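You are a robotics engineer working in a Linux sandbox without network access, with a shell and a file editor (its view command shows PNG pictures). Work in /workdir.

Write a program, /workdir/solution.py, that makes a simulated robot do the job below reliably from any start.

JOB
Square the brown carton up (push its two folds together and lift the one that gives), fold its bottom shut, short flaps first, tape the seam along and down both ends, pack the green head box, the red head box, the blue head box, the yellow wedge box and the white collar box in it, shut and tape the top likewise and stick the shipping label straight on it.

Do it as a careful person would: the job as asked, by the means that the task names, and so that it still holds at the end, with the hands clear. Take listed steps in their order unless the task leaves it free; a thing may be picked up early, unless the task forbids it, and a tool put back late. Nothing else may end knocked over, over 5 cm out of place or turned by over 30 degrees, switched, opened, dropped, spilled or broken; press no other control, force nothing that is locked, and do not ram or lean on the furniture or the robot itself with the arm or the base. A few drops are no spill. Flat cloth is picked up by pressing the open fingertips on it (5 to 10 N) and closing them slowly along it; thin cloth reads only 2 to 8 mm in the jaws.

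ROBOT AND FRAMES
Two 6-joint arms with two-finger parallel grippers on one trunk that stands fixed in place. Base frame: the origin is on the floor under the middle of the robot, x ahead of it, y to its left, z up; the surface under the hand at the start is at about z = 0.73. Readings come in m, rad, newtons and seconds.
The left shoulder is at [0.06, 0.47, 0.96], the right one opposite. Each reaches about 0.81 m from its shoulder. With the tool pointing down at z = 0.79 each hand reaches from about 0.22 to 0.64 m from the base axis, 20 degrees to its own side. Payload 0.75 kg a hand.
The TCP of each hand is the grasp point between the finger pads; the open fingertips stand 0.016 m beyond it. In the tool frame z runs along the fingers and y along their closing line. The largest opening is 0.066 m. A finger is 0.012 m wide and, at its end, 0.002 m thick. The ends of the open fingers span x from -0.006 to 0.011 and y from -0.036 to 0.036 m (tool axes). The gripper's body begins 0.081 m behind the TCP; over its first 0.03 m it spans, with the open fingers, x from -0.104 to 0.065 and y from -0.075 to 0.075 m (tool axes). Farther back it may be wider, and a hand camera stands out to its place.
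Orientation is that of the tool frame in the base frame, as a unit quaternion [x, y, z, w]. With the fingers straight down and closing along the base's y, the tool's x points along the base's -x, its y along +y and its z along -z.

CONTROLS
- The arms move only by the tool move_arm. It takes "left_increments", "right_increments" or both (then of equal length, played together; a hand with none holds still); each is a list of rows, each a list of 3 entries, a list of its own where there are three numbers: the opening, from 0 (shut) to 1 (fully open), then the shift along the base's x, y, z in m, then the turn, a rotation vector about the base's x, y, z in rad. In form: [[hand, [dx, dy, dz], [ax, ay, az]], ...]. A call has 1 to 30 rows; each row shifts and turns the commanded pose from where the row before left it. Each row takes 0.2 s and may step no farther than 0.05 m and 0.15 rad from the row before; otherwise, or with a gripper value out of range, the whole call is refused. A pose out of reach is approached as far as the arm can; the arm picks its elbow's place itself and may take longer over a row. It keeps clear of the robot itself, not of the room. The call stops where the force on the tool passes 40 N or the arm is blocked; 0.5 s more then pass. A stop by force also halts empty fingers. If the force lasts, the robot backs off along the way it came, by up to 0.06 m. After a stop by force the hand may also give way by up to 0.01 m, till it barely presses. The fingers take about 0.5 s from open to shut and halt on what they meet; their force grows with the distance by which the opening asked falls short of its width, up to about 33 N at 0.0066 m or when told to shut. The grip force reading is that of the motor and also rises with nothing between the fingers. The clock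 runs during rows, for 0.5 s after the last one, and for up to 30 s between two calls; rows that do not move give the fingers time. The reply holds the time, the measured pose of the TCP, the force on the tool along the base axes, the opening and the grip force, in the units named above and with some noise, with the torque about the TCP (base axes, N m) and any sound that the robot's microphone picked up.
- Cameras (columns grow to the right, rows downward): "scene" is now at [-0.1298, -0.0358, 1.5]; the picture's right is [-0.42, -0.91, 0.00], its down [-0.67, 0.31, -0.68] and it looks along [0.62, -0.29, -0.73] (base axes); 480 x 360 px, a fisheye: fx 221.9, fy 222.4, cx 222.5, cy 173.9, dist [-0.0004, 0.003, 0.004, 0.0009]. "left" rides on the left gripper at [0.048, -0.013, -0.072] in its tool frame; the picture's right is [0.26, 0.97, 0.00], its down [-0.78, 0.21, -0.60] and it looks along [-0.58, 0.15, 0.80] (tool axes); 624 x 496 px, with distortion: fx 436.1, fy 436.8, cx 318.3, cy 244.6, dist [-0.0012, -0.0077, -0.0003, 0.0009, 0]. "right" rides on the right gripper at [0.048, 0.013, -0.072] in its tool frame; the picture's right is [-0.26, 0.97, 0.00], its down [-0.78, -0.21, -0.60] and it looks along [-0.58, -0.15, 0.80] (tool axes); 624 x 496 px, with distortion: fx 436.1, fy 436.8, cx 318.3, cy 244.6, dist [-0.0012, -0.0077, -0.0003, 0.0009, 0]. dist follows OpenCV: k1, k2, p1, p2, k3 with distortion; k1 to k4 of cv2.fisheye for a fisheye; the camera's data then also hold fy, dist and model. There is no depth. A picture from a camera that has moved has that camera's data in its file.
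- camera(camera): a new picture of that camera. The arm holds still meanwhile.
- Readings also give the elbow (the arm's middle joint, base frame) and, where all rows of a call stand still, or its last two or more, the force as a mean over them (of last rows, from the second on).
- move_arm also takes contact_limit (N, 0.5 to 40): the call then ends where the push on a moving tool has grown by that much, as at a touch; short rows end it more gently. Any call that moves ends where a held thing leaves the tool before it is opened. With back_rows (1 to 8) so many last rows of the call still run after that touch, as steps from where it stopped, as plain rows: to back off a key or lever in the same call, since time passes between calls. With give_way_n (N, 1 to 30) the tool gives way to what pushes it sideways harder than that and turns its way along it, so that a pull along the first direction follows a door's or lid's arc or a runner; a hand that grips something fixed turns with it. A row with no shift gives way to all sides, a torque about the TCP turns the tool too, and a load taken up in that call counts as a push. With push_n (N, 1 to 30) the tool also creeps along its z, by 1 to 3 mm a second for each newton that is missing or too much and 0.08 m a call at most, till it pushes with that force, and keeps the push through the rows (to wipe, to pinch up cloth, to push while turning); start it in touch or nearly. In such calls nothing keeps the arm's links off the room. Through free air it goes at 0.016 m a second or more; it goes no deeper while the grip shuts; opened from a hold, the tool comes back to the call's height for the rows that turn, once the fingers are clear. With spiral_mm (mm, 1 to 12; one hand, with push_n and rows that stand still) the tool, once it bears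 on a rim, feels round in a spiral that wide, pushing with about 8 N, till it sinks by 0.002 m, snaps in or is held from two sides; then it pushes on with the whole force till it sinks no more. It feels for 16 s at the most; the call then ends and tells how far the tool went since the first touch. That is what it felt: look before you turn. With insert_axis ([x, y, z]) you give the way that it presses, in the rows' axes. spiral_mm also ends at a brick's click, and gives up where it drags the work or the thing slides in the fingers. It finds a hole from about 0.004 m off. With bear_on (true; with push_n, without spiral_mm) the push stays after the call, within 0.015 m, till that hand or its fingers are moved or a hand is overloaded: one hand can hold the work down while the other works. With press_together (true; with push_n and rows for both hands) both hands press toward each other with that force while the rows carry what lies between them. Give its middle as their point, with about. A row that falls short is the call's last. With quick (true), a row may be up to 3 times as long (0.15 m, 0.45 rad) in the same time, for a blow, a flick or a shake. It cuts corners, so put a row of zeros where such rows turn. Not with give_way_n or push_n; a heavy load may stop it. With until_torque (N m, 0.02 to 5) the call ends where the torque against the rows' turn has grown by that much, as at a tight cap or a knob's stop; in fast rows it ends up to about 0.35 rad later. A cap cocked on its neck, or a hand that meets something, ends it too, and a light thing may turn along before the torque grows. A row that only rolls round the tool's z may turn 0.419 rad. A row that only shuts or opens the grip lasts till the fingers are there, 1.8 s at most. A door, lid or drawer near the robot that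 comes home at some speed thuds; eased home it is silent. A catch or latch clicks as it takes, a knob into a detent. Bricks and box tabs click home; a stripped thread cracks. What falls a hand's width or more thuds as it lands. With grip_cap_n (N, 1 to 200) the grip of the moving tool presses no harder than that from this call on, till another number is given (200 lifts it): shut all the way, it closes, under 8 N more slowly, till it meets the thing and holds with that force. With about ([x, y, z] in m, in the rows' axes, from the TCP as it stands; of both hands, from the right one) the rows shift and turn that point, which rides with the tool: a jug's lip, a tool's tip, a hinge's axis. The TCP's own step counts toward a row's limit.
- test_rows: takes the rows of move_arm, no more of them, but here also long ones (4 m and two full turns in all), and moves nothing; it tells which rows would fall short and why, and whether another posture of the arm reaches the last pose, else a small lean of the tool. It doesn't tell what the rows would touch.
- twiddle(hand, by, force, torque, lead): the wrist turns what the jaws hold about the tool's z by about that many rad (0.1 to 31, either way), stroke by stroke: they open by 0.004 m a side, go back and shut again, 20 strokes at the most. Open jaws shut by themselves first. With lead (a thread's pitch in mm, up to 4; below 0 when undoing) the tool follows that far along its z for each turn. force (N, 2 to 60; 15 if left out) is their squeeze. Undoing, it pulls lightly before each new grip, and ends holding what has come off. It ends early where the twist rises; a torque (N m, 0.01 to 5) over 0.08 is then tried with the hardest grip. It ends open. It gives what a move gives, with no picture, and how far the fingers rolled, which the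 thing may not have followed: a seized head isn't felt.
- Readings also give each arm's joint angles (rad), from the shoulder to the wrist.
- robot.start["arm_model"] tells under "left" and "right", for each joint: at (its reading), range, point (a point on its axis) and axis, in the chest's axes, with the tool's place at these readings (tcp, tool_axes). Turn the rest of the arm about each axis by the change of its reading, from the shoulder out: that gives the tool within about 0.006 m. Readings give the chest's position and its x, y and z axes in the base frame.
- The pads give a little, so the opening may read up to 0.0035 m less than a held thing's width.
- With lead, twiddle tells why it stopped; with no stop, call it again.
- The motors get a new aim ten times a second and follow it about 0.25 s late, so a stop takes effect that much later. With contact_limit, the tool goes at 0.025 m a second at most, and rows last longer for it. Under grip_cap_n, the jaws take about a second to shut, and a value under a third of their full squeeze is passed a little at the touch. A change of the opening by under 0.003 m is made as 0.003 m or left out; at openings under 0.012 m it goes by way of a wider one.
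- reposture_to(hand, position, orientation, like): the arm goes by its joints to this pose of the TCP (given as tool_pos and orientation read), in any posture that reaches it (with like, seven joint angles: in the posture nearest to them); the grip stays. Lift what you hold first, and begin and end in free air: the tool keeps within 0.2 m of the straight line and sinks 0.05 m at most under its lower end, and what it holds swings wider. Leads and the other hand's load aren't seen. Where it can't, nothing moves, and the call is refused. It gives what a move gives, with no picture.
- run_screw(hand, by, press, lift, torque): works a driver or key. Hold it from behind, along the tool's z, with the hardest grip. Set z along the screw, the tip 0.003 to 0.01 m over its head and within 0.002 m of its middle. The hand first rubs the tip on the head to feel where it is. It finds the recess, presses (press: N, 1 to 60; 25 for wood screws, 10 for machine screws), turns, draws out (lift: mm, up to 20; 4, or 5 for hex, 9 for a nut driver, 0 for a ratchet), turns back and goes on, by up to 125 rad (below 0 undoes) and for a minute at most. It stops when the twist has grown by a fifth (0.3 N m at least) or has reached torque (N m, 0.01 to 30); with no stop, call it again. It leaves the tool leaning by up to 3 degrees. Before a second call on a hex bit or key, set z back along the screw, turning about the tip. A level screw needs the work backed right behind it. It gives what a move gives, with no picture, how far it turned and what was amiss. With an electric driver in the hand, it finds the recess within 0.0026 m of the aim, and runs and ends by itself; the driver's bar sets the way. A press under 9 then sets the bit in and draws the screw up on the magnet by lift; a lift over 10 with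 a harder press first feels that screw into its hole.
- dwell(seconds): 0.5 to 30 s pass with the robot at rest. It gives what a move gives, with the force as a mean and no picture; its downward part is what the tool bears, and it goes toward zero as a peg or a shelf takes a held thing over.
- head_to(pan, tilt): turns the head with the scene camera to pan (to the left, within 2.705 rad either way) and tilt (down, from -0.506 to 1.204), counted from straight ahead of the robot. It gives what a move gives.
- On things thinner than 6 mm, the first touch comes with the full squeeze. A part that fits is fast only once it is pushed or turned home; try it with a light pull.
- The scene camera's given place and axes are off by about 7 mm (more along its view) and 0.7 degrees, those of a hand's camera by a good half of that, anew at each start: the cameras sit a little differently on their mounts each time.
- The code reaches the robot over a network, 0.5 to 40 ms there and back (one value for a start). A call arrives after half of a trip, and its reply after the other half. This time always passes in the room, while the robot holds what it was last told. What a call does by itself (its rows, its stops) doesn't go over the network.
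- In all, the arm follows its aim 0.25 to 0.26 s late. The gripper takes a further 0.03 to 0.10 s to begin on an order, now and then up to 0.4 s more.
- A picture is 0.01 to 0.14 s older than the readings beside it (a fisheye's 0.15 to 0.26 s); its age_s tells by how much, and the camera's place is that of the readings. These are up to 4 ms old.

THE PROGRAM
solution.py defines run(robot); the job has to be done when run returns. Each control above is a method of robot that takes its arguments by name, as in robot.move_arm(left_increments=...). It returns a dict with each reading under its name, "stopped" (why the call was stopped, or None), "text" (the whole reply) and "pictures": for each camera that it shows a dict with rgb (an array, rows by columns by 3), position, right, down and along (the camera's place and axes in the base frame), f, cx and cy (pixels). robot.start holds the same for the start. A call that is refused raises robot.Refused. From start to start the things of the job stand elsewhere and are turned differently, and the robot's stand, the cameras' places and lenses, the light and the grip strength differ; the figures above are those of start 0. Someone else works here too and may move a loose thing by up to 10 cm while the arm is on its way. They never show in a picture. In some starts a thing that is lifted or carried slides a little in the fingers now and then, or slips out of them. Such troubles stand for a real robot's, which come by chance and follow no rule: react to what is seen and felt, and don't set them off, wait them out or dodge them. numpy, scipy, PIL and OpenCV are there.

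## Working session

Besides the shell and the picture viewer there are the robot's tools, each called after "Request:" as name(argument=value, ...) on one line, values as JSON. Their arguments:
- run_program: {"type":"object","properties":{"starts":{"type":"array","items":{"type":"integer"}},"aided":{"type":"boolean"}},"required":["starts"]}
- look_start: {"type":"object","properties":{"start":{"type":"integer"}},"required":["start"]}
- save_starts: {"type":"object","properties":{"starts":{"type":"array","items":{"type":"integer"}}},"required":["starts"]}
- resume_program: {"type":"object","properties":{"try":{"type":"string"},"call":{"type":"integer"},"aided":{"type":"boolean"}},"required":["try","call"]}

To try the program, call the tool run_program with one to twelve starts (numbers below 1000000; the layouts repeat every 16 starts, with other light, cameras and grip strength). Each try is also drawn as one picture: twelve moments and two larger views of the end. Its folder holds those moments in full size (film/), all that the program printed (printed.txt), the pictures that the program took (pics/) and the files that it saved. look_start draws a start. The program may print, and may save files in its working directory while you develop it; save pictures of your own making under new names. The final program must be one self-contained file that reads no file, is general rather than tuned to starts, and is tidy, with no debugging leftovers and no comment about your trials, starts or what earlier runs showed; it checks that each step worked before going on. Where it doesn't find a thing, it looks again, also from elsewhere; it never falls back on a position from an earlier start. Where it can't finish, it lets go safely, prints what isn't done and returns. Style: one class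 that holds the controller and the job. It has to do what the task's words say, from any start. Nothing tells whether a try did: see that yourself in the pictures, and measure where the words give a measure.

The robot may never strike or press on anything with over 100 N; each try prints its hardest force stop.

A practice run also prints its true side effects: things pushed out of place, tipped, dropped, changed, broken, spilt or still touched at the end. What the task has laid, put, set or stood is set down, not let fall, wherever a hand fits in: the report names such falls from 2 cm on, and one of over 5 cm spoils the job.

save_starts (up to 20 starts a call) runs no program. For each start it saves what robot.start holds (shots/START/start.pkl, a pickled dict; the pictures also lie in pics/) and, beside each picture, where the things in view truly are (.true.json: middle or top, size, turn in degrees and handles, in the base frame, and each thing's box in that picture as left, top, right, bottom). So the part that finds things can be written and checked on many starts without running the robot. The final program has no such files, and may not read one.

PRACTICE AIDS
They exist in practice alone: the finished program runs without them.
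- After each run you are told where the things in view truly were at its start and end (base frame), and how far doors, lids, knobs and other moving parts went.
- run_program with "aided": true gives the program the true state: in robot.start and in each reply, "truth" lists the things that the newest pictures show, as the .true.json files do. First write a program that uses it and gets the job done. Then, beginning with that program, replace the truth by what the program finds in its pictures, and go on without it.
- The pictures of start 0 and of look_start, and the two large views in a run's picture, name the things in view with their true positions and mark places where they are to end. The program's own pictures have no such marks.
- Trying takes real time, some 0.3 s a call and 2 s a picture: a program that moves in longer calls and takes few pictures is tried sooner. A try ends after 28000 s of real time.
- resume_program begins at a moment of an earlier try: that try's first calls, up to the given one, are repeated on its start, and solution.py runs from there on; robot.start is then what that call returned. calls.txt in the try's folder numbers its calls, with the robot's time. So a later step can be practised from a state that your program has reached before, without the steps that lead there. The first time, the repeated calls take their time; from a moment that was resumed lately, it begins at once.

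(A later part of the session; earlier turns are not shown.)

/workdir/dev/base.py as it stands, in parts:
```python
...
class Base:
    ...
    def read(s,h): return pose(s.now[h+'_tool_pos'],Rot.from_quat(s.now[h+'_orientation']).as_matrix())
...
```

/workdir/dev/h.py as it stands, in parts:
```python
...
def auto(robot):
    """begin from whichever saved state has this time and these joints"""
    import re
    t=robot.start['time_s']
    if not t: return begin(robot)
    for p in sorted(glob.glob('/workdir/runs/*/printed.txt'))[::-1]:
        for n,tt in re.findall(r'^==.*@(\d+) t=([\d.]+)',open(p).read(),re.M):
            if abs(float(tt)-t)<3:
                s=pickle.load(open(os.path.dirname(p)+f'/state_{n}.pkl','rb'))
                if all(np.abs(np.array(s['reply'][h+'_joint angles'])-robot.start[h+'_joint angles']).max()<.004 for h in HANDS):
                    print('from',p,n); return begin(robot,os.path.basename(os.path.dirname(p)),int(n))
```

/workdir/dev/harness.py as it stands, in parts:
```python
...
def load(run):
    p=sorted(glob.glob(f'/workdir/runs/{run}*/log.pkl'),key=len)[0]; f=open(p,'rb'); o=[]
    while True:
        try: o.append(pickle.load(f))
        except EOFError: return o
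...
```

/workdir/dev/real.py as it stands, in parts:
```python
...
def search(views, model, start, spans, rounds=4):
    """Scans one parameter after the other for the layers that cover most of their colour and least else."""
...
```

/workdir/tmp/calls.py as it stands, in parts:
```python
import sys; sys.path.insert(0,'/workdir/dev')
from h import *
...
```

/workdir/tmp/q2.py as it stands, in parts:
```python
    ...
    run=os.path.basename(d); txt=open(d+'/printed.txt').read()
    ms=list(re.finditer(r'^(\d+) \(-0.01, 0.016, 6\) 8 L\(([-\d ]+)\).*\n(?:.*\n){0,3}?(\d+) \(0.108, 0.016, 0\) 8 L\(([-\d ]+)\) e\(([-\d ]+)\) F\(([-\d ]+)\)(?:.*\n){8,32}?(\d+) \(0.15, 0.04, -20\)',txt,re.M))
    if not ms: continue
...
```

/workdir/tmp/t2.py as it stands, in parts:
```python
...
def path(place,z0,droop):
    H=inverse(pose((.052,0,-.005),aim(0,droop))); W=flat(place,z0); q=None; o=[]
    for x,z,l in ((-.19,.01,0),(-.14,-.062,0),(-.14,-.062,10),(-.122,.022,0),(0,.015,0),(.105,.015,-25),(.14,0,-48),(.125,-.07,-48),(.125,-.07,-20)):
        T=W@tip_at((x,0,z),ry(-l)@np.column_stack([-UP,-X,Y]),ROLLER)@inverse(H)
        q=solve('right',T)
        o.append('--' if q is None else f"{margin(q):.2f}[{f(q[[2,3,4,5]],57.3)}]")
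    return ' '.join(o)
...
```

```bash
cd /workdir && cat > tmp/gunrow.py <<'E'
import sys; sys.path.insert(0,'/workdir/dev')
from h import *
import re
for d in sorted(sum((glob.glob(f'/workdir/runs/{a}*') for a in sys.argv[1:]),[])):
    run=os.path.basename(d); txt=open(d+'/printed.txt').read()
    if '#took' not in txt: continue
    L={c[0]:c for c in load(run)}
    for part in txt.split('see gun')[1:]:
        part=part.split('\n==')[0]; o=[]; g=0
        for key in ('-0.144, -0.045','-0.126, -0.039','-0.126, -0.008','-0.127, 0.008','-0.084, 0.026','-0.084, 0.016','-0.01, 0.016','0.108, 0.016','0.136, -0.006','0.127, -0.006','0.127, -0.029'):
            m=re.findall(rf'^(\d+) \({key}.*roller\((\S+) (\S+) (\S+)\).*held\((\S+) .* a\S+ (\S+) (\S+)\)',part,re.M)
            if m: n,x,y,z,hx,a,b=m[-1]; o.append(f'{y}/{a[1:]}'+(f' x{x}' if key=='-0.084, 0.016' else '')+(f' z{z}' if key in('-0.126, -0.039','0.127, -0.029') else '')); g=L[int(n)][3]['right_grip_force']
        t=re.search('#took (.*)',part); print(run[1:].replace('start',''),f'g{g:.0f}',*o,'|',t and re.sub('[^TF]','',t[1]),'snaps',part.count('snap'))
E
python3 tmp/gunrow.py 096 097 098
```

```text
96_16 g28 -11/38 -6/38 z-39 -4/38 -8/39 -5/39 -4/36 x-86 -7/37 5/36 8/36 11/34 8/34 z-38 | TTTTTTTTTF snaps 1
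96_16 g28 -3/38 1/38 z-38 -2/38 -10/40 -11/40 -8/38 x-90 10/35 -0/36 0/36 3/36 1/36 z-37 | TTTTTTTTTF snaps 1
96_18 g33 -6/38 -3/39 z-40 -3/39 -10/40 -10/40 -5/37 x-87 5/36 -3/37 2/36 2/35 -1/35 z-38 | TTTTTTTTTF snaps 1
96_19 g33 -6/38 2/39 z-42 -5/41 -8/42 -9/41 -12/40 x-89 -8/39 -10/38 -4/39 -7/38 -4/38 z-29 | TTTTTTTTFF snaps 1
96_25 g34 -12/39 -6/39 z-40 -2/39 -6/39 -15/41 -7/38 x-83 -7/38 1/37 3/37 4/36 2/36 z-38 | TTTTTTTTTF snaps 1
96_25 g32 -8/39 -5/39 z-40 -4/40 -7/40 -7/40 -10/39 x-96 -0/37 | None snaps 1
96_25 g33 -11/38 -10/38 z-38 -8/38 -11/38 -14/39 -10/37 x-84 -2/36 | None snaps 1
96_25 g32 -9/39 -7/39 z-39 -9/40 -12/41 -16/41 -12/39 x-86 -3/37 | None snaps 1
96_25 g32 -12/39 -5/39 z-41 -9/39 -13/40 -13/40 -4/37 x-84 -2/36 | None snaps 1
96_25 g32 -10/39 -6/39 z-40 -6/40 -12/41 -11/41 -9/39 x-85 5/37 | None snaps 1
96_26 g33 -8/37 -2/37 z-39 4/37 -5/38 -8/39 -8/36 x-84 -10/36 5/35 -0/36 1/35 -1/35 z-36 | TTTTTTTTTF snaps 1
96_26 g33 -7/37 -2/37 z-38 -4/38 -7/38 -12/39 -2/36 x-80 -5/36 5/36 -1/36 0/36 -4/36 z-34 | TTTTTTTTFF snaps 1
96_27 g21 -6/38 -1/38 z-37 4/37 -13/41 -15/41 -10/39 x-89 -5/38 3/37 -0/38 2/37 -2/37 z-42 | TTTTTTTTTF snaps 1
97_43 g33 -4/37 -1/38 z-39 -0/38 -10/41 -9/40 -10/39 x-90 0/37 10/36 2/37 3/36 -1/36 z-40 | TTTTTTTTTF snaps 1
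98_48 g33 -11/39 -7/39 z-38 -5/39 -7/39 -8/39 -2/38 x-85 -6/38 3/37 5/37 1/36 -1/36 z-39 | TTTTTTTTTF snaps 1
98_48 g33 -4/37 1/37 z-37 -3/38 -3/38 -4/39 -1/37 x-84 -7/37 1/36 4/32 31/31 12/32 z-44 | TTTTTFFFTF snaps 1
98_48 g33 -11/37 -3/37 z-40 -6/38 -9/39 -15/39 -3/36 x-92 2/35 2/35 4/35 5/34 6/34 z-43 | TTTTTTTTTF snaps 1
98_49 g31 -11/34 -8/35 z-30 -6/34 -8/35 -5/34 0/33 x-89 0/33 2/33 4/33 3/32 3/32 z-29 | TTTTTTTTTF snaps 1
98_49 g31 -4/39 1/39 z-30 -2/39 1/40 -5/40 8/38 x-92 6/37 1/38 2/38 2/37 -1/38 z-28 | TTTTTTFTTF snaps 1
98_53 g21 -10/39 -7/40 z-41 -7/40 -15/41 -13/41 2/37 x-60 -2/38 5/39 -2/40 -0/37 -0/37 z-49 | TTTTTTTTFF snaps 1
98_53 g21 -11/40 -5/40 z-39 -10/42 -15/42 -10/42 -8/39 x-83 -5/39 0/39 -2/39 3/38 -2/38 z-51 | TTTTTTTFTT snaps 2
98_54 g23 -7/40 -1/39 z-39 4/39 -3/41 -9/42 -6/40 x-86 -7/40 2/38 -3/40 1/38 -2/39 z-46 | TTTTTTTTFF snaps 1
98_56 g22 -4/39 -1/39 z-39 -2/39 -12/42 -11/41 -13/40 x-88 -5/38 -1/37 5/38 8/37 -5/36 z-38 | TTTTTTTTTF snaps 1
98_56 g22 -8/39 -2/39 z-43 -6/40 -19/44 -22/44 -24/41 x-93 -1/37 -3/37 8/38 -6/37 -8/37 z-53 | TTFTTTTTTT snaps 4
98_56 g22 -9/38 -3/38 z-41 -16/42 -20/43 -24/43 -5/43 x-127 4/37 7/31 25/32 20/30 29/27 z17 | TTFTTFFFFF snaps 1
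98_56 g22 -9/39 -3/39 z-43 -7/39 -15/43 -19/43 -24/41 x-86 -13/39 -14/38 2/38 7/36 -5/36 z-52 | TTFFTTTTTT snaps 3
98_56 g0 | None snaps 0
98_58 g32 -7/37 -4/37 z-40 -3/37 -7/38 -14/39 -8/36 x-80 -7/35 1/35 15/35 15/35 -0/34 z-36 | TTTTTFFTFF snaps 1
98_58 g33 -4/37 1/37 z-42 1/37 -3/38 -7/38 -6/35 x-86 -1/34 -1/33 20/33 11/33 5/33 z-32 | TTTTTTTTFF snaps 1
98_58 g33 -3/37 -3/36 z-40 -3/37 -11/39 -10/39 -11/37 x-90 -9/35 -3/34 18/34 22/31 8/31 z-47 | TTTTTTFTTT snaps 2
98_60 g26 -7/37 -0/37 z-37 0/37 -7/39 -8/39 -9/38 x-87 2/36 -3/37 -1/37 -3/35 -4/35 z-39 | TTTTTTTTTF snaps 1
98_60 g26 -6/36 3/36 z-36 -1/37 -8/39 -7/39 -1/35 x-81 2/35 5/35 2/34 4/34 1/33 z-48 | TTTTTTTTTT snaps 2
```

```bash
cd /workdir; wc -l src/*.py; cat mk.sh; cat src/40_ctrl.py
```

```text
    52 src/00_head.py
   170 src/10_geom.py
   132 src/20_kin.py
   268 src/30_vis.py
   238 src/40_ctrl.py
   193 src/50_see.py
   182 src/60_boxes.py
   152 src/70_square.py
   230 src/75_flaps.py
   154 src/80_tape.py
    50 src/85_pack.py
   127 src/90_label.py
   146 src/95_job.py
  2094 total
#!/bin/bash
cat /workdir/src/*.py > /workdir/dev/real.py


class CartonPacker:
    """Controls both arms and does the job."""

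    def __init__(self, robot):
        self.robot, self.reply = robot, robot.start
        self.offsets = {hand: np.zeros(6) for hand in HANDS}
        self.mounts = {camera: np.zeros(6) for camera in (*HANDS, 'scene')}
        self.mats = {}
        self.grip = dict.fromkeys(HANDS, 1.)
        self.held = dict.fromkeys(HANDS)  # a thing's name and how it is gripped
        self.load = {hand: np.zeros((0, 4)) for hand in HANDS}  # balls round what is held, in tool axes
        self.weight = {hand: (TIP, 0.) for hand in HANDS}
        self.contact = dict.fromkeys(HANDS, TIP)
        self.push = {hand: np.zeros(3) for hand in HANDS}
        self.trim = {hand: np.zeros(6) for hand in HANDS}
        self.drift = {hand: np.zeros(6) for hand in HANDS}  # the way each joint turned last, from -1 to 1
        self.sent = {hand: self.reading(hand) for hand in HANDS}
        self.goal = {hand: self.tool(hand) for hand in HANDS}
        self.unsure = set(HANDS)  # hands whose commanded pose is not exactly known
        self.sounds = ''
        self.in_hand = GUN_HELD  # the gun in the right tool's axes
        self.gun_home = None
        self.taped = np.zeros(6, bool)  # for each stretch of the seam that faces up
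        self.seat = None  # of the label on the carton, once it lies there
        self.places = {}  # of the things that lie on the table
        self.packed = []
        self.headroom = .09  # kept above the table on the way
        self.lying, self.corner, self.upper, self.lower = True, 2., np.zeros(4), np.zeros(4)  # of the carton

    # Readings.

    def reading(self, hand):
        return pose(self.reply[hand + '_tool_pos'], Rotation.from_quat(self.reply[hand + '_orientation']).as_matrix())

    def joints(self, hand):
        return np.delete(np.array(self.reply[hand + '_joint angles']), 2)

    def width(self, hand):
        return self.reply[hand + '_width']

    def torques(self, hand, q, push):
        """What the joints bear from a push and from the weight that is held."""
        tool, points, axes = chain(hand, q)
        middle, weight = self.weight[hand]
        loads = ((self.contact[hand], push), (middle, UP * weight))
        return sum((np.cross(apply(tool, point) - points, force) * axes).sum(1) for point, force in loads)

    def error(self, hand, q):
        """How far each joint truly is from its reading."""
        return self.offsets[hand] + LINK_GIVE * (gravity(hand, q) - self.torques(hand, q, self.push[hand]))

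    def tool(self, hand):
        q = self.joints(hand)
        return forward(hand, q + self.error(hand, q)) @ inverse(forward(hand, q)) @ self.reading(hand)

    def order(self, hand, q, push=0 * UP):
        """The joint angles to ask for so that the joints truly come to q."""
        weight, load = gravity(hand, q), self.torques(hand, q, push)
        friction = (STICTION + LOADED_STICTION * np.abs(weight)) * self.drift[hand]
        return q - self.offsets[hand] + (SERVO_GIVE + LINK_GIVE) * load - (DROOP + LINK_GIVE) * weight + friction

    def note_turn(self, hand, turn):
        self.drift[hand] = np.clip(self.drift[hand] + turn / .004, -1, 1)

    def posture(self, hand, frame, near=None):
        near = self.joints(hand) if near is None else near
        q = solve(hand, frame, near)
        return near if q is None else q

    def miss(self, hand):
        return difference(self.tool(hand), self.goal[hand])

    def balls(self, hand):
        return np.vstack([hand_balls(max(self.width(hand), self.grip[hand] * JAW)), self.load[hand]])

    # Motion.

    def play(self, rows, **options):
        """Sends one call of rows per hand; returns why it ended early, if it did."""
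        before = {hand: self.reading(hand) for hand in rows}
        self.reply = self.robot.move_arm(**{hand + '_increments': r for hand, r in rows.items()}, **options)
        self.sounds += self.reply.get('heard', '') + ' '
        why = self.reply['stopped'] or next((key for key in self.reply if 'out of reach' in key), None)
        if why or 'push_n' in options:
            self.unsure |= set(rows)
        for hand in rows if why else ():
            if "row's line" in why:
                whole = np.sum([np.r_[shift, turn] for _, shift, turn in rows[hand]], axis=0)
                share = whole[:3] @ (self.reading(hand) - before[hand])[:3, 3] / (whole[:3] @ whole[:3])
                self.sent[hand] = moved(self.sent[hand], whole * (share - 1))
            else:
                self.sent[hand] = self.reading(hand)
            self.push[hand], self.trim[hand], self.goal[hand] = np.zeros(3), np.zeros(6), self.tool(hand)
        return why

    def row(self, hand, target):
        step = difference(self.sent[hand], target)
        step[:3] *= min(1, .0499 / (np.linalg.norm(step[:3]) + 1e-9))
        step[3:] *= min(1, .149 / (np.linalg.norm(step[3:]) + 1e-9))
        self.sent[hand] = moved(self.sent[hand], step)
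        return [self.grip[hand], step[:3].tolist(), step[3:].tolist()]

    def move(self, paths, speed=.15, turn=.5, push=None, wait=0, **options):
        """Moves hands together along straight lines through a pose or as many poses each.

        push gives the force with which each hand is to bear on its contact, at the end or at each pose.
        """
        paths = {hand: [self.goal[hand], *np.reshape(path, (-1, 4, 4))] for hand, path in paths.items()}
        count = len(next(iter(paths.values()))) - 1
        forces = {hand: np.vstack([self.push[hand], np.broadcast_to((push or {}).get(hand, 0.), (count, 3))])
                  for hand in paths}
        costs = np.full(count, 1e-6)
        for hand, path in paths.items():
            steps = np.array([difference(a, b) for a, b in zip(path, path[1:])])
            costs = np.max([costs, np.linalg.norm(steps[:, :3], axis=1) / (.2 * speed),
                            np.linalg.norm(steps[:, 3:], axis=1) / (.2 * turn),
                            np.linalg.norm(np.diff(forces[hand], axis=0), axis=1) / 3], axis=0)
        total = np.r_[0, np.cumsum(costs)]
        shares = np.interp(np.linspace(0, total[-1], math.ceil(total[-1]) + 1)[1:], total, np.arange(count + 1))
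        shares = np.r_[shares, [count] * wait]
        for first in range(0, len(shares), 30):
            rows = {hand: [] for hand in paths}
            for hand, path in paths.items():
                q = self.posture(hand, self.goal[hand])
                for share in shares[first:first + 30]:
                    k = min(int(share), count - 1)
                    goal = self.goal[hand] = blend(path[k], path[k + 1], share - k)
                    self.push[hand] = forces[hand][k] + (share - k) * (forces[hand][k + 1] - forces[hand][k])
                    q, before = self.posture(hand, goal, q), q
                    self.note_turn(hand, q - before)
                    target = forward(hand, self.order(hand, q, self.push[hand])) @ inverse(forward(hand, q)) @ goal
                    rows[hand].append(self.row(hand, moved(target, self.trim[hand])))
            why = self.play(rows, **options)
            if why:
                return why
        return None

    def glide(self, paths, **options):
        """A move that has to run to its end."""
        why = self.move(paths, **options)
        require(not why, f'a move was cut short ({why})')

    def settle(self, *hands, within=.002, tries=3):
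        """Makes up for what the joints' friction leaves of a move."""
        for _ in range(tries):
            off = [hand for hand in hands if np.linalg.norm(self.miss(hand)[:3]) > within]
            if not off:
                return
            for hand in off:
                self.note_turn(hand, self.posture(hand, self.goal[hand]) - self.posture(hand, self.tool(hand)))
                self.trim[hand] = self.trim[hand] + .75 * self.miss(hand)
            self.glide({hand: self.goal[hand] for hand in off}, push=dict(self.push))

    def touch(self, hand, expected, way=-UP, doubt=.007, force=4):
        """Moves slowly on till the hand meets something near a pose; returns by how much it went beyond that pose."""
        for _ in range(3):
            met = self.move({hand: shifted(expected, way * (doubt + .012))}, speed=.02, contact_limit=force)
            beyond = way @ (self.tool(hand) - expected)[:3, 3]
            if not met or beyond > -doubt:
                break
        return np.clip(beyond, -doubt, doubt)

    def jaws(self, hand, opening, rows=4, **options):
        self.grip[hand] = min(opening / JAW, 1.)
        return self.move({hand: self.goal[hand]}, push=dict(self.push), wait=rows, **options)

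    def gap_function(self, hand, obstacles):
        """The distance of that arm, by its joint angles, from the obstacles and the other arm."""
        other, balls = OTHER[hand], self.balls(hand)
        others, sizes = arm_balls(other, self.joints(other) + self.offsets[other], self.balls(other))

        def gap(q):
            points, radii = arm_balls(hand, q, balls)
            between = np.linalg.norm(points[:, None] - others, axis=2) - radii[:, None] - sizes
            return min((distances(points, obstacles) - radii).min(), between.min() - .01,
                       clearance(hand, q - self.offsets[hand], self.grip[hand] * JAW, BODY) - BODY_ROOM / 2)
        return gap

    def ease(self, hand, poses, obstacles=(), opening=0., bend=1, room=0., push=None):
        """How well a hand can pass through poses; below 0 it is short of reach or of room."""
        q, worst = solve(hand, poses[0], bend=bend), 1.
        for frame in poses:
            q = None if q is None else solve(hand, frame, q)
            if q is None:
                return -1.
            asked = q - self.offsets[hand] if push is None else self.order(hand, q, push)
            worst = min(worst, margin(asked) - .06, asked[4] * bend - .25)
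            if worst > -.1:
                worst = min(worst, 30 * (clearance(hand, asked, opening, BODY) - BODY_ROOM))
            if obstacles and worst > 0:
                worst = min(worst, 30 * (clearance(hand, q, opening, obstacles) - room))
        return worst

    def go(self, hand, goal, room=.025, speed=.22, bend=1):
        """Takes a hand to a pose by its joints, round everything that is known."""
        end = solve(hand, goal, bend=bend)
        require(margin(end) > 0, f'the {hand} hand cannot reach {goal[:3, 3].round(2)}')
        self.push[hand], self.trim[hand] = np.zeros(3), np.zeros(6)
        begin = self.posture(hand, self.sent[hand])
        if hand in self.unsure:
            self.reposture(hand, begin)
        obstacles = [*self.obstacles(), region((-1, -2, 0), (2, 2, TABLE + self.headroom))]
        way = plan(2 * begin - self.order(hand, begin), end, self.gap_function(hand, obstacles), room)
        require(way, f'there is no free way for the {hand} hand')
        self.note_turn(hand, way[-1] - way[-2])
        way = [begin] + [self.order(hand, q) for q in way[1:]]
        rows = []
        for a, b in zip(way, way[1:]):
            if a[4] * b[4] < 0:  # a straight wrist is crossed by its pitch alone
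                straight, side = a + (b - a) * a[4] / (a[4] - b[4]), np.eye(6)[4] * np.sign(a[4]) * .15
                self.send(hand, rows + self.joint_rows(hand, a, straight + side, speed))
                rows, a = [], straight - side
                self.reposture(hand, a)
            rows += self.joint_rows(hand, a, b, speed)
        self.goal[hand] = goal
        self.send(hand, rows)

    def reposture(self, hand, q):
        frame = self.sent[hand] = forward(hand, q)
        self.unsure.discard(hand)
        self.reply = self.robot.reposture_to(hand=hand, position=frame[:3, 3].tolist(), like=np.insert(q, 2, 0).tolist(),
                                             orientation=Rotation.from_matrix(frame[:3, :3]).as_quat().tolist())

    def joint_rows(self, hand, a, b, speed):
        frames = [forward(hand, q) for q in np.linspace(a, b, 21)]
        steps = np.array([difference(p, q) for p, q in zip(frames, frames[1:])]) * 20
        count = max(np.abs(b - a).max() / .2, np.linalg.norm(steps[:, :3], axis=1).max() / (.2 * speed),
                    np.linalg.norm(steps[:, 3:], axis=1).max() / .13)
        return [self.row(hand, forward(hand, q)) for q in np.linspace(a, b, int(count) + 2)[1:]]

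    def send(self, hand, rows):
        """Plays rows, starting each call gently, as a jerk reads like a knock."""
        for first in range(0, len(rows), 29):
            (grip, *step), *rest = rows[first:first + 29]
            why = self.play({hand: [[grip, *np.multiply(step, share).tolist()] for share in (.35, .65)] + rest})
            require(not why, f'the {hand} hand was stopped on its way ({why})')
```

```bash
cd /workdir; cat src/75_flaps.py
```

```text
    # Moving the squared carton.

    def carry(self, to, turn=0, roll=30, depth=.068):
        """Takes the carton between two fingertips, turns it about the line between them and sets it down."""
        place = self.places['carton']
        start = pose(self.rim()[:3, 3] - UP * depth, rz(place[2]))
        beside = shifted(start, UP * .02)
        corners = apply(inverse(start) @ self.carton_pose(place, self.corner),
                        np.vstack(carton_parts(self.corner, self.upper, self.lower)))
        shares = np.linspace(0, 1, 19)
        course = [flat(place + share * (to - place), TABLE - (corners @ rx(turn * share)[2]).min() + .025) for share in shares]
        course[-1] = end = shifted(course[-1], -UP * .029)

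        def finger(hand, frame, angle, out, yaw, twist):
            s = SIDE[hand]
            return frame @ tip_at(X * s * (LENGTH / 2 + .0045 + out), aim(90 + 90 * s - yaw, 82, -s * (roll + twist + angle)))

        def squeeze(frame):
            return {hand: frame[:3, 0] * -10 * s for hand, s in SIDE.items()}

        def comfort(hand, yaw, twist, bend):
            held = [finger(hand, frame, turn * share, 0, yaw, twist) for frame, share in zip(course[::2], shares[::2])]
            free = [finger(hand, beside, 0, .03, yaw, twist), finger(hand, start, 0, .008, yaw, twist),
                    *held, finger(hand, end, turn, .03, yaw, twist)]
            ease = min(self.ease(hand, free, bend=bend), self.ease(hand, held, bend=bend, push=squeeze(end)[hand]))
            return min(ease, .1) - abs(yaw) / 700 - abs(twist) / 1000

        def hands(frame, angle, out=0.):
            return {hand: finger(hand, frame, angle, out, *ways[hand][:2]) for hand in HANDS}

        yaws = {'left': range(0, 13 if turn else 19, 3), 'right': [0]}
        ways = {hand: max(product(yaws[hand], (0, -12, 12), (1, -1)), key=lambda way: comfort(hand, *way)) for hand in HANDS}
        print('#ways', ways, [round(comfort(hand, *ways[hand]), 2) for hand in HANDS])
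        for hand, frame in hands(beside, 0, .03).items():
            self.grip[hand] = 0.
            self.go(hand, frame, bend=ways[hand][2])
        self.glide(hands(start, 0, .008), speed=.1)
        self.settle(*HANDS)
        self.glide(hands(start, 0), speed=.03, push=squeeze(start), wait=1)
        REP('squeezed')
        self.glide({hand: [hands(frame, turn * share)[hand] for frame, share in zip(course, shares)] for hand in HANDS},
                   speed=.08, turn=.4, push={hand: [squeeze(frame)[hand] for frame in course] for hand in HANDS})
        REP('down')
        self.places['carton'], self.lying = to.copy(), False
        if turn:
            self.corner, self.upper, self.lower = 180 - self.corner, self.lower[[2, 1, 0, 3]], self.upper[[2, 1, 0, 3]]
            self.taped[:] = False
        self.glide(hands(end, turn, .03), speed=.05)
        self.move(hands(shifted(end, UP * .06), turn, .04))
        self.check_carton('the carton did not come to stand')

    def nudge(self, to):
        """Pushes the upright carton to the right by its left end wall, as far toward a place as one hand can."""
        place = self.places['carton']
        shift = to - place
        swerve = np.clip(wrap(bearing(shift) - (place[2] + to[2]) / 2, 180), -4, 4)
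        track = [place]
        for share in np.linspace(0, 1, 11)[1:]:
            heading = place[2] + shift[2] * share + 6 * swerve * share * (1 - share)
            step = rz((heading + track[-1][2]) / 2)[:2, 0] * np.hypot(*shift[:2]) / 10
            track.append(np.r_[track[-1][:2] - step, heading])
        push = flat(to)[:3, 0] * -5

        def behind(place, tilt, out=0.):
            return flat(place) @ tip_at((LENGTH / 2 + .008 + out, 0, .068 + out), aim(180, tilt))

        def reached(hand, tilt):
            return list(takewhile(lambda place: self.ease(hand, [behind(place, tilt, .018)], opening=JAW) > 0
                                  and self.ease(hand, [behind(place, tilt)], opening=JAW, push=push) > 0, track))

        hand, tilt = max((('right', 28), ('right', 22), ('left', 50), ('left', 42)), key=lambda way: len(reached(*way)))
        track = reached(hand, tilt)
        print('#nudge', hand, tilt, len(track))
        require(len(track) > 1, 'the carton cannot be pushed')
        self.park(OTHER[hand])
        self.grip[hand] = 1.
        self.go(hand, behind(place, tilt, .018))
        self.settle(hand, within=.003, tries=2)
        self.glide({hand: [behind(place, tilt) for place in track]}, speed=.05, push={hand: push})
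        self.places['carton'] = track[-1]
        self.settle(hand, within=.004, tries=1)
        self.glide({hand: behind(track[-1], tilt, .018)}, speed=.1)
        self.check_carton('the carton is not where it was pushed')

    # The flaps. The left hand works on the left short flap and the near long one, the right hand on the others.

    def short_flap(self, hand, angle):
        """The pose of a fingertip on the outside of a short flap, and its force."""
        s, rim = SIDE[hand], self.rim()
        point = (s * (LENGTH / 2 + .002 - .03 * sin(angle) + .004 * cos(angle)), .022,
                 .03 * cos(angle) + .003 * sin(angle) - .004)
        force = rim[:3, :3] @ (-s * cos(angle), 0, -sin(angle)) * max(angle, 0) / 15
        return rim @ tip_at(point, aim(90 + 90 * s, np.interp(angle, (0, 90, 130), (35, 20, 0)), -90 * s)), force

    def long_flap(self, hand, angle):
        """The same for a long flap; while that is steep, its edge meets the side of the finger."""
        s, rim = SIDE[hand], self.rim()
        point = (-s * (np.interp(angle, (20, 50), (.035, 0)) if self.packed else .008),
                 s * (WIDTH / 2 - .045 * sin(angle) + .006 * cos(angle) + .00045 * max(0, 30 - angle)),
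                 .045 * cos(angle) + .004 * sin(angle))
        force = rim[:3, :3] @ (0, -s * cos(angle), -sin(angle)) * np.interp(angle, (-15, 20, 80, 90), (0, 3.5, 7, 14))
        toward = 180 if hand == 'left' else np.interp(angle, (50, 85), (0, 18))  # leaves the near flap room to swing
        return rim @ tip_at(point, aim(toward, np.interp(angle, (-60, 10), (32, 45)))), force

    def inside_flap(self, hand, angle):
        """The same for a fingertip that bends a long flap outward by an angle."""
        s, rim = SIDE[hand], self.rim()
        point = (0, s * (WIDTH / 2 + .002 + .047 * sin(angle) - .006 * cos(angle)), .047 * cos(angle) + .003 * sin(angle))
        force = rim[:3, :3] @ (0, s * cos(angle), -sin(angle)) * max(angle + 12, 0) / 12
        return rim @ tip_at(point, aim(90 + 90 * s, 32)), force

    def end_wall(self, hand, angle):
        """The same for a fingertip that keeps the empty carton from sliding while the flap across from it is folded."""
        s, rim = SIDE[hand], self.rim()
        point = (s * (LENGTH / 2 + .006 + .0006 * max(0, -angle)), .022, -.02)
        return rim @ tip_at(point, aim(90 + 90 * s, 35, -90 * s)), rim[:3, 0] * -s * np.interp(angle, *BRACING)

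    def near_wall(self, _, angle):
        rim, point = self.rim(), (-.002, WIDTH / 2 + .007 + .0006 * max(0, -angle), -.02)
        return rim @ tip_at(point, aim(232, 55)), rim[:3, 1] * -np.interp(angle, *BRACING)

    def reach_flaps(self, finger, angles, brace=None):
        frames = {hand: finger(hand, angle)[0] for hand, angle in angles.items()}
        if brace:
            frames.update({OTHER[hand]: brace(OTHER[hand], -20)[0] for hand in angles})
        for hand, frame in frames.items():
            self.grip[hand] = 0.
            self.go(hand, shifted(frame, UP * .06), room=.015)
        self.glide(frames, speed=.1)
        self.settle(*frames, within=.003, tries=2)

    def bend(self, finger, angles, brace=None, settle=True):
        """Takes fingertips through lists of flap angles; if there is one only, the other may brace the carton."""
        steps = {hand: [finger(hand, angle) for angle in course] for hand, course in angles.items()}
        if brace:
            steps.update({OTHER[hand]: [brace(OTHER[hand], angle) for angle in course] for hand, course in angles.items()})
        self.glide({hand: [frame for frame, _ in course] for hand, course in steps.items()}, speed=.06,
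                   push={hand: [force for _, force in course] for hand, course in steps.items()})
        if settle:
            self.settle(*angles, within=.005, tries=2)
        REP(str({h: round(a[-1]) for h, a in angles.items()}))

    def lift_off(self, *hands):
        self.glide({hand: shifted(self.goal[hand], UP * .06) for hand in hands}, speed=.1)

    def rest(self, seconds):
        self.reply = self.robot.dwell(seconds=seconds)

    def crease_short_flaps(self, *hands):
        """Bends short flaps on as far as they go, and holds them there."""
        bending = hands
        for angle in 115, 128, 140, 150:
            self.bend(self.short_flap, dict.fromkeys(bending, [angle]), settle=False)
            bending = [hand for hand in bending if np.linalg.norm(self.reply[hand + '_wrist_force']) < 17]
            require(self.packed or angle > 130 or len(bending) == 2, 'a short flap does not go down')
            if not bending:
                break
        self.settle(*bending, within=.005, tries=1)
        self.rest(20)
        self.bend(self.short_flap, dict.fromkeys(hands, (115, 95, 80)), settle=False)
        self.lift_off(*hands)

    def fold_short_flaps(self):
        """Creases the short flaps so far that they stay down.

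        The empty carton is light, so each is folded against the other hand. In the packed carton the left flap
        has no room to be creased, and is held till a long flap lies over it.
        """
        def fold(hands, brace=None):
            for course in (0, 15, 30, 45), (60, 75, 90, 100):
                self.bend(self.short_flap, dict.fromkeys(hands, course), brace)

        if self.packed:
            self.reach_flaps(self.short_flap, dict.fromkeys(HANDS, -20))
            fold(HANDS)
            self.crease_short_flaps('right')
        else:
            for hand, other in OTHER.items():
                self.reach_flaps(self.short_flap, {hand: -20}, self.end_wall)
                fold([hand], self.end_wall)
                self.bend(self.short_flap, {hand: (80, 60, 45)}, settle=False)
                self.glide({other: self.end_wall(other, -20)[0]})
                self.lift_off(*HANDS)
                self.upper[2 + SIDE[hand]] = SPRUNG_BACK
                self.see_carton(doubt=.01)
            self.reach_flaps(self.short_flap, dict.fromkeys(HANDS, 30))
            self.bend(self.short_flap, dict.fromkeys(HANDS, (50, 70, 85, 100)))
            self.crease_short_flaps(*HANDS)
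        self.upper[[1, 3]] = 92

    def fold_long_flap(self, hand, brace=None):
        """Folds a long flap and holds it shut."""
        outside = min(self.upper[1 + SIDE[hand]] - 15, 20)
        self.reach_flaps(self.long_flap, {hand: outside}, brace)
        for course in np.linspace(outside, 20, 5), (35, 52), (60, 75):
            self.bend(self.long_flap, {hand: course}, brace)
        self.bend(self.long_flap, {hand: [90]}, brace, settle=False)
        self.upper[1 + SIDE[hand]] = SPRUNG_BACK

    def shut_flaps(self):
        if max(self.upper[[0, 2]]) < SPRUNG_BACK:
            self.fold_short_flaps()
        self.see_carton(doubt=.012)
        braced = not self.packed and self.upper[0] < SPRUNG_BACK
        self.fold_long_flap('right', self.near_wall if braced else None)
        if braced:
            self.glide({'left': self.near_wall('left', -30)[0]})
        self.lift_off('left')
        if self.packed:
            self.see_carton(doubt=.02)
        self.fold_long_flap('left')
        self.rest(10)
        self.bend(self.long_flap, dict.fromkeys(HANDS, (70, 45)), settle=False)
        self.glide({hand: [shifted(self.goal[hand], UP * .05 + self.rim()[:3, 0] * s * out) for out in (0, .1)]
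                    for hand, s in SIDE.items()}, speed=.1)
        self.inspect_carton('the carton is not where its flaps were folded')
        require(min(self.upper[[0, 2]]) >= SPRUNG_BACK, 'the long flaps do not stay folded')

    def splay(self):
        """Bends the long flaps outward, out of the way of the hand that packs."""
        self.reach_flaps(self.inside_flap, dict.fromkeys(HANDS, -18))
        for course in (0, 15), (25, 35), (45, 56):
            self.bend(self.inside_flap, dict.fromkeys(HANDS, course))
        self.rest(12)
        self.bend(self.inside_flap, dict.fromkeys(HANDS, (40, 20, 5)), settle=False)
        self.lift_off(*HANDS)
        self.upper[[0, 2]] = -34
        self.park()
        self.see_carton(doubt=.012)
```

```bash
cd /workdir; cat src/95_job.py src/80_tape.py
```

```text
    # The job. After a mishap each step can be taken up again.

    def lay_out(self):
        """Makes room, lays the flat carton ready and moves the boxes that could not be packed from where they lie."""
        self.clear_work_area()
        self.lay_out_carton()
        for name in BOXES:
            if not self.packing_grips(name, self.places[name], .05):
                self.set_aside(name)

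    def seal(self):
        """Tapes the seam, and once more if the strip did not take everywhere."""
        if self.taped.all():
            return
        self.take_gun()
        MARK('gun')
        for _ in range(2):
            if not self.taped.all():
                self.tape()
        self.park('left')
        self.lay_gun()
        require(self.taped.all(), 'the tape did not take')

    def stand_on_top(self):
        if self.lying:
            self.carry(FOLDING, 90, 30, HEIGHT / 2)

    def shut_bottom(self):
        if np.abs((self.places['carton'] - FOLDING) / (.02, .03, 9)).max() > 1:
            self.carry(FOLDING)
        self.shut_flaps()

    def tape_bottom(self):
        for _ in range(2):
            if np.abs((self.places['carton'] - TAPING) / (.015, .012, 4.5)).max() > 1:
                self.carry(TAPING)
        MARK('at taping')
        self.seal()

    def stand_upright(self):
        self.check_carton('the carton is not where it was taped')
        if self.lower[0] < 45:
            self.carry(PACKING, -180, 195)
        MARK('flipped')
        self.splay()

    def shut_top(self):
        self.park()
        self.check_carton('the carton is not where it was packed')
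        self.shut_flaps()

    def tape_top(self):
        for _ in range(4):
            if self.places['carton'][1] > TAPING[1] + .012:
                self.nudge(TAPING)
        MARK('nudged')
        self.seal()
        self.check_carton('the carton is not where it was taped')

    def put_gun_back(self):
        """Sees to it that the gun lies as it was found."""
        for _ in range(3):
            self.park('right')
            self.seek('gun')
            now, home = (apply(flat(place), (.09, 0, 0)) for place in (self.places['gun'], self.gun_home))
            print('#gun', (now - home).round(3), round(wrap(self.places['gun'][2] - self.gun_home[2])))
            if np.linalg.norm(now - home) < .04 and abs(wrap(self.places['gun'][2] - self.gun_home[2])) < 22:
                return
            self.take_gun()
            self.lay_gun()
        raise RuntimeError('the tape gun does not lie where it was found')

    def get_clear(self):
        """Draws the hands back, lays down the gun or the box that they still hold and parks them."""
        for hand in HANDS:
            if self.held[hand] and self.held[hand][0] != 'label' and self.width(hand) < .012:
                self.let_go(hand, JAW)
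            if not self.held[hand]:
                self.contact[hand] = TIP
            if not self.parked(hand):
                self.trim[hand], tool = np.zeros(6), self.tool(hand)
                self.move({hand: [shifted(tool, UP * up - tool[:3, 2] * [.04, .04, 0]) for up in (.07, .13)]},
                          speed=.08, grip_cap_n=200)
        if 'carton' in self.places and not self.lying:
            known = self.places['carton'], self.corner
            if self.see_carton(doubt=.03) < .8:
                self.places['carton'], self.corner = known
        for hand in HANDS:
            name = self.held[hand] and self.held[hand][0]
            if name == 'gun':
                self.lay_gun()
            elif name in BOXES:
                self.set_down(hand)
            if name != 'label':
                self.park(hand)

    def take_stock(self):
        """Finds again what was dropped or may have been pushed."""
        if 'carton' not in self.places:
            return
        if self.lying:
            self.see_carton(doubt=.03, corner=40)
        else:
            self.inspect_carton('the carton is not to be seen')
        for name in TITLES:
            if name in self.places or name in self.packed:
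                continue
            if name in BOXES and self.lower[0] > 45 and self.see_packed('left', name):
                self.packed.append(name)
            else:
                self.seek(name)

    def attempt(self, title, step):
        """Tries a step up to five times; tells whether it was done."""
        for attempt in range(5):
            try:
                if attempt:
                    self.get_clear()
                    self.take_stock()
                step()
                return True
            except Exception as trouble:
                print(f'Trouble with {title}: {trouble}')
                TRACE(trouble)
        return False

    def work(self, first=0):
        steps = [('finding the things', self.survey), ('laying the things out', self.lay_out),
                 ('squaring the carton', self.square), ('standing it on its top', self.stand_on_top),
                 ('folding the bottom shut', self.shut_bottom), ('taping the bottom', self.tape_bottom),
                 ('standing the carton upright', self.stand_upright),
                 *[('packing the ' + TITLES[name], partial(self.pack, name)) for name in BOXES],
                 ('folding the top shut', self.shut_top), ('taping the top', self.tape_top),
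                 ('sticking the label on', self.stick_label), ('putting the tape gun back', self.put_gun_back)]
        for index, (title, step) in list(enumerate(steps))[first:]:
            if not self.attempt(title, step):
                self.attempt('getting the hands clear', self.get_clear)
                print('Not done:', ', '.join(title for title, _ in steps[index:]))
                return
            MARK(f'step {index} {title}')
        print('The carton is packed, taped and labelled.')


def run(robot):
    CartonPacker(robot).work()

    # Taping. The gun hangs nose down from the right hand and goes from right to left.

    def hold_gun(self, in_hand):
        self.in_hand, self.contact['right'] = in_hand, apply(in_hand, ROLLER)
        self.load['right'] = np.column_stack([apply(in_hand, GUN_BALLS[:, :3]), GUN_BALLS[:, 3]])
        self.weight['right'] = (apply(in_hand, (.1, .01, 0)), 5.)

    @staticmethod
    def gun_arc(place):
        """The tool's poses as the gun, with its nose on the table, swings in the fingers till it leans on the hand."""
        gun = flat(place, TABLE + GUN_HEIGHT)
        nose, axes = apply(gun, (.24, 0, -GUN_HEIGHT)), (gun @ GUN_GRIP)[:3, :3]
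        arm = apply(gun, GUN_GRIP[:3, 3]) - nose
        return [pose(nose + rotation(gun[:3, 1] * a) @ arm, axes) for a in np.linspace(0, math.radians(GUN_SWING + 4), 6)]

    def gun_place(self, place):
        """The place, turned a little about the grip if the wrist cannot turn that far."""
        trials = [np.r_[place[:2] + ((rz(place[2]) - rz(place[2] + turn)) @ GUN_GRIP[:3, 3])[:2], place[2] + turn]
                  for turn in (0, 4, -4, 8, -8, 12)]
        return max(trials, key=lambda trial: min(self.ease('right', self.gun_arc(trial)), .06))

    def take_gun(self):
        for _ in range(6):
            expected = self.places['gun']
            self.grip['right'] = 1.
            self.go('right', eye_at('right', apply(flat(expected), (.09, 0, GUN_HEIGHT)), .24, aim(expected[2])))
            if not self.refind(self.look('right'), 'gun'):
                self.seek('gun')
            if np.linalg.norm((self.places['gun'] - expected) / (.02, .02, 12)) > 1:
                continue
            grasp, *arc = self.gun_arc(self.gun_place(self.places['gun']))
            self.grip['right'] = .7
            self.go('right', shifted(grasp, UP * .07))
            self.settle('right', tries=2)
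            if not self.move({'right': grasp}, speed=.08):
                self.settle('right', tries=3)
                self.jaws('right', 0, rows=6, grip_cap_n=16)
                if .017 < self.width('right') < .028:
                    self.held['right'] = 'gun', self.places.pop('gun')
                    self.gun_home = self.held['right'][1] if self.gun_home is None else self.gun_home
                    self.hold_gun(GUN_HELD)
                    REP('gripped')
                    self.glide({'right': arc}, speed=.05)
                    self.jaws('right', 0, grip_cap_n=200)
                    REP('swung')
                    self.glide({'right': shifted(arc[-1], UP * .03)})
                    return
                self.jaws('right', .045, grip_cap_n=200)
            self.glide({'right': shifted(grasp, UP * .07)})
        raise RuntimeError('the tape gun could not be picked up')

    def lay_gun(self):
        """Lays the gun back where it was found; while the carton is yet to be turned over, out of its way."""
        place = self.gun_place(self.gun_home if self.packed else GUN_REST)
        arc = self.gun_arc(place)[::-1]
        self.go('right', shifted(arc[0], UP * .03), room=.015)
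        self.settle('right', within=.004, tries=1)
        self.glide({'right': arc}, speed=.06)
        REP('laid')
        self.contact['right'] = TIP
        self.let_go('right', .05)
        self.places['gun'] = place
        self.glide({'right': shifted(arc[-1], UP * .07)})

    def see_gun(self):
        """Measures how the gun sits in the hand, and in the same views where the carton stands."""
        def in_hand(x):
            return nudged(self.in_hand @ pose(GUN_GRIP[:3, 3]), x) @ pose(-GUN_GRIP[:3, 3])

        def model(x):
            return gun_layers(tool @ in_hand(x))

        views, tool = [self.look('scene'), self.look('left')], self.tool('right')
        gun = gun_layers(tool @ self.in_hand)[1][1]
        self.see_carton(doubt=.012, corner=1, flaps=2 * (self.upper[0] < 80), views=[hidden(view, gun, 12) for view in views])
        views = [hidden(view, self.layers('carton', self.places['carton'])[0][1]) for view in views]
        x = search(views, model, np.zeros(6), (.015, 0, 0, 0, .12, .09), 3)
        self.hold_gun(in_hand(fit(views, model, x, (.01, .002, .003, .01, .06, .05))[0]))

    def veer(self):
        """How far both hands turn at the left end to make up for the carton's heading, as they have little reach to spare."""
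        return np.clip(TAPING[2] + 1 - self.places['carton'][2], 0, 7)

    def roller(self, x, z, lean=0, push=0 * UP):
        """The tool's pose that has the roller on the seam's line, a little askew if the arm needs that.

        The gun's nose leans along the way.
        """
        axes = rz(np.interp(x, (.108, .133), (0, self.veer()))) @ ry(-lean) @ np.column_stack([-UP, -X, Y])
        trials = [self.rim() @ tip_at((x, -.004, z), rz(skew) @ axes, ROLLER) @ inverse(self.in_hand)
                  for skew in (0, -2, 2, -4, 4, -6)]
        return max(trials, key=lambda frame: min(self.ease('right', [frame], push=push), .01))

    def roll(self, *stops, push=0 * UP, speed=.04, wait=0):
        """Takes the roller through stops; tells whether tape was heard to come off the roll."""
        before = self.sounds.count('rip')
        self.glide({'right': [self.roller(*stop, push) for stop in stops]}, speed=speed, push={'right': push}, wait=wait)
        REP(f'{stops[-1]} {np.linalg.norm(push):.0f}')
        return self.sounds.count('rip') > before

    def dab(self, stop, way, forces=(9, 12, 13)):
        """Presses the roller on, harder each time, till the tape takes."""
        return any(self.roll(stop, push=way * force, speed=.03, wait=3) for force in forces)

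    def pressing(self, x, y, directions, veer=0):
        """The pose of the left fingertips on the long flaps, in the first direction that the arm can take."""
        trials = [self.rim() @ tip_at((x, y, .004), rz(veer) @ aim(*direction)) for direction in directions]
        return max(trials, key=lambda frame: min(self.ease('left', [shifted(frame, UP * .04)]),
                                                 self.ease('left', [frame], push=-UP * 17), .02))

    def tape(self):
        """Lays a strip up the right end, along the seam and down the left end, and notes where it took."""
        self.grip['left'] = 1.
        self.go('right', self.roller(-.155, .045, -8))
        self.go('left', shifted(self.pressing(*ON_BOTH_FLAPS), UP * .086))
        self.see_gun()
        along = self.rim()[:3, 0]
        both_flaps, far_flap = self.pressing(*ON_BOTH_FLAPS), self.pressing(*ON_FAR_FLAP, self.veer())
        self.glide({'left': shifted(both_flaps, UP * .066)})
        self.settle('left', tries=2)
        self.glide({'left': both_flaps}, speed=.04, push={'left': -UP * 16})
        require(self.miss('left')[2] > -.016, 'the flaps cannot be pressed shut')
        self.roll((-.146, .02, -8), (-.144, -.045, -8), speed=.08)
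        self.settle('right')
        self.sounds = ''
        took = [any(self.dab((-.126, z, -6), along) for z in (-.039, -.033))]
        took.append(any([self.dab((-.126, z, -6), along) for z in (-.022, -.008)]))
        self.roll((-.127, .008, -5), push=along * 4, speed=.03)
        self.roll((-.12, .026, -3), (-.084, .026, 2))
        self.settle('right')
        took.append(self.dab((-.084, .016, 2), -UP))
        took.append(self.roll((-.06, .016, 6), (-.01, .016, 6), push=-UP * 8))
        self.glide({'left': shifted(both_flaps, UP * .026)}, speed=.04)
        self.grip['left'] = .013 / JAW
        self.glide({'left': [shifted(both_flaps, UP * .036 + along * .03), shifted(far_flap, UP * .031)]})
        self.settle('left', tries=2)
        self.move({'left': far_flap}, speed=.04, push={'left': -UP * 16})
        require(self.reply['left_wrist_force'][2] > 8, 'the carton cannot be held down')
        took.append(self.roll((.07, .016, 6), (.108, .016, 0), push=-UP * 8))
        self.roll((.122, .021, -18), (.133, .01, -38), (.136, -.006, -57))
        down = []
        for z in -.006, -.017, -.029:
            self.roll((.135, z, -57))
            self.settle('right', within=.003, tries=2)
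            down.append(self.dab((.127, z, -57), -along, (8, 11)))
            self.roll((.135, z, -57))
        took.append(sum(down) > 1)
        print('#took', took, down, 'snap' in self.sounds)
        self.roll((.15, -.042, -45), (.15, .04, -20), speed=.05)
        self.upper[:], self.taped = 90, self.taped | took
        self.move({'right': self.roller(.11, .13, -10)}, speed=.06)
        self.grip['left'] = .4
        self.move({'left': shifted(far_flap, UP * .035 - far_flap[:3, 2] * .02)})
```

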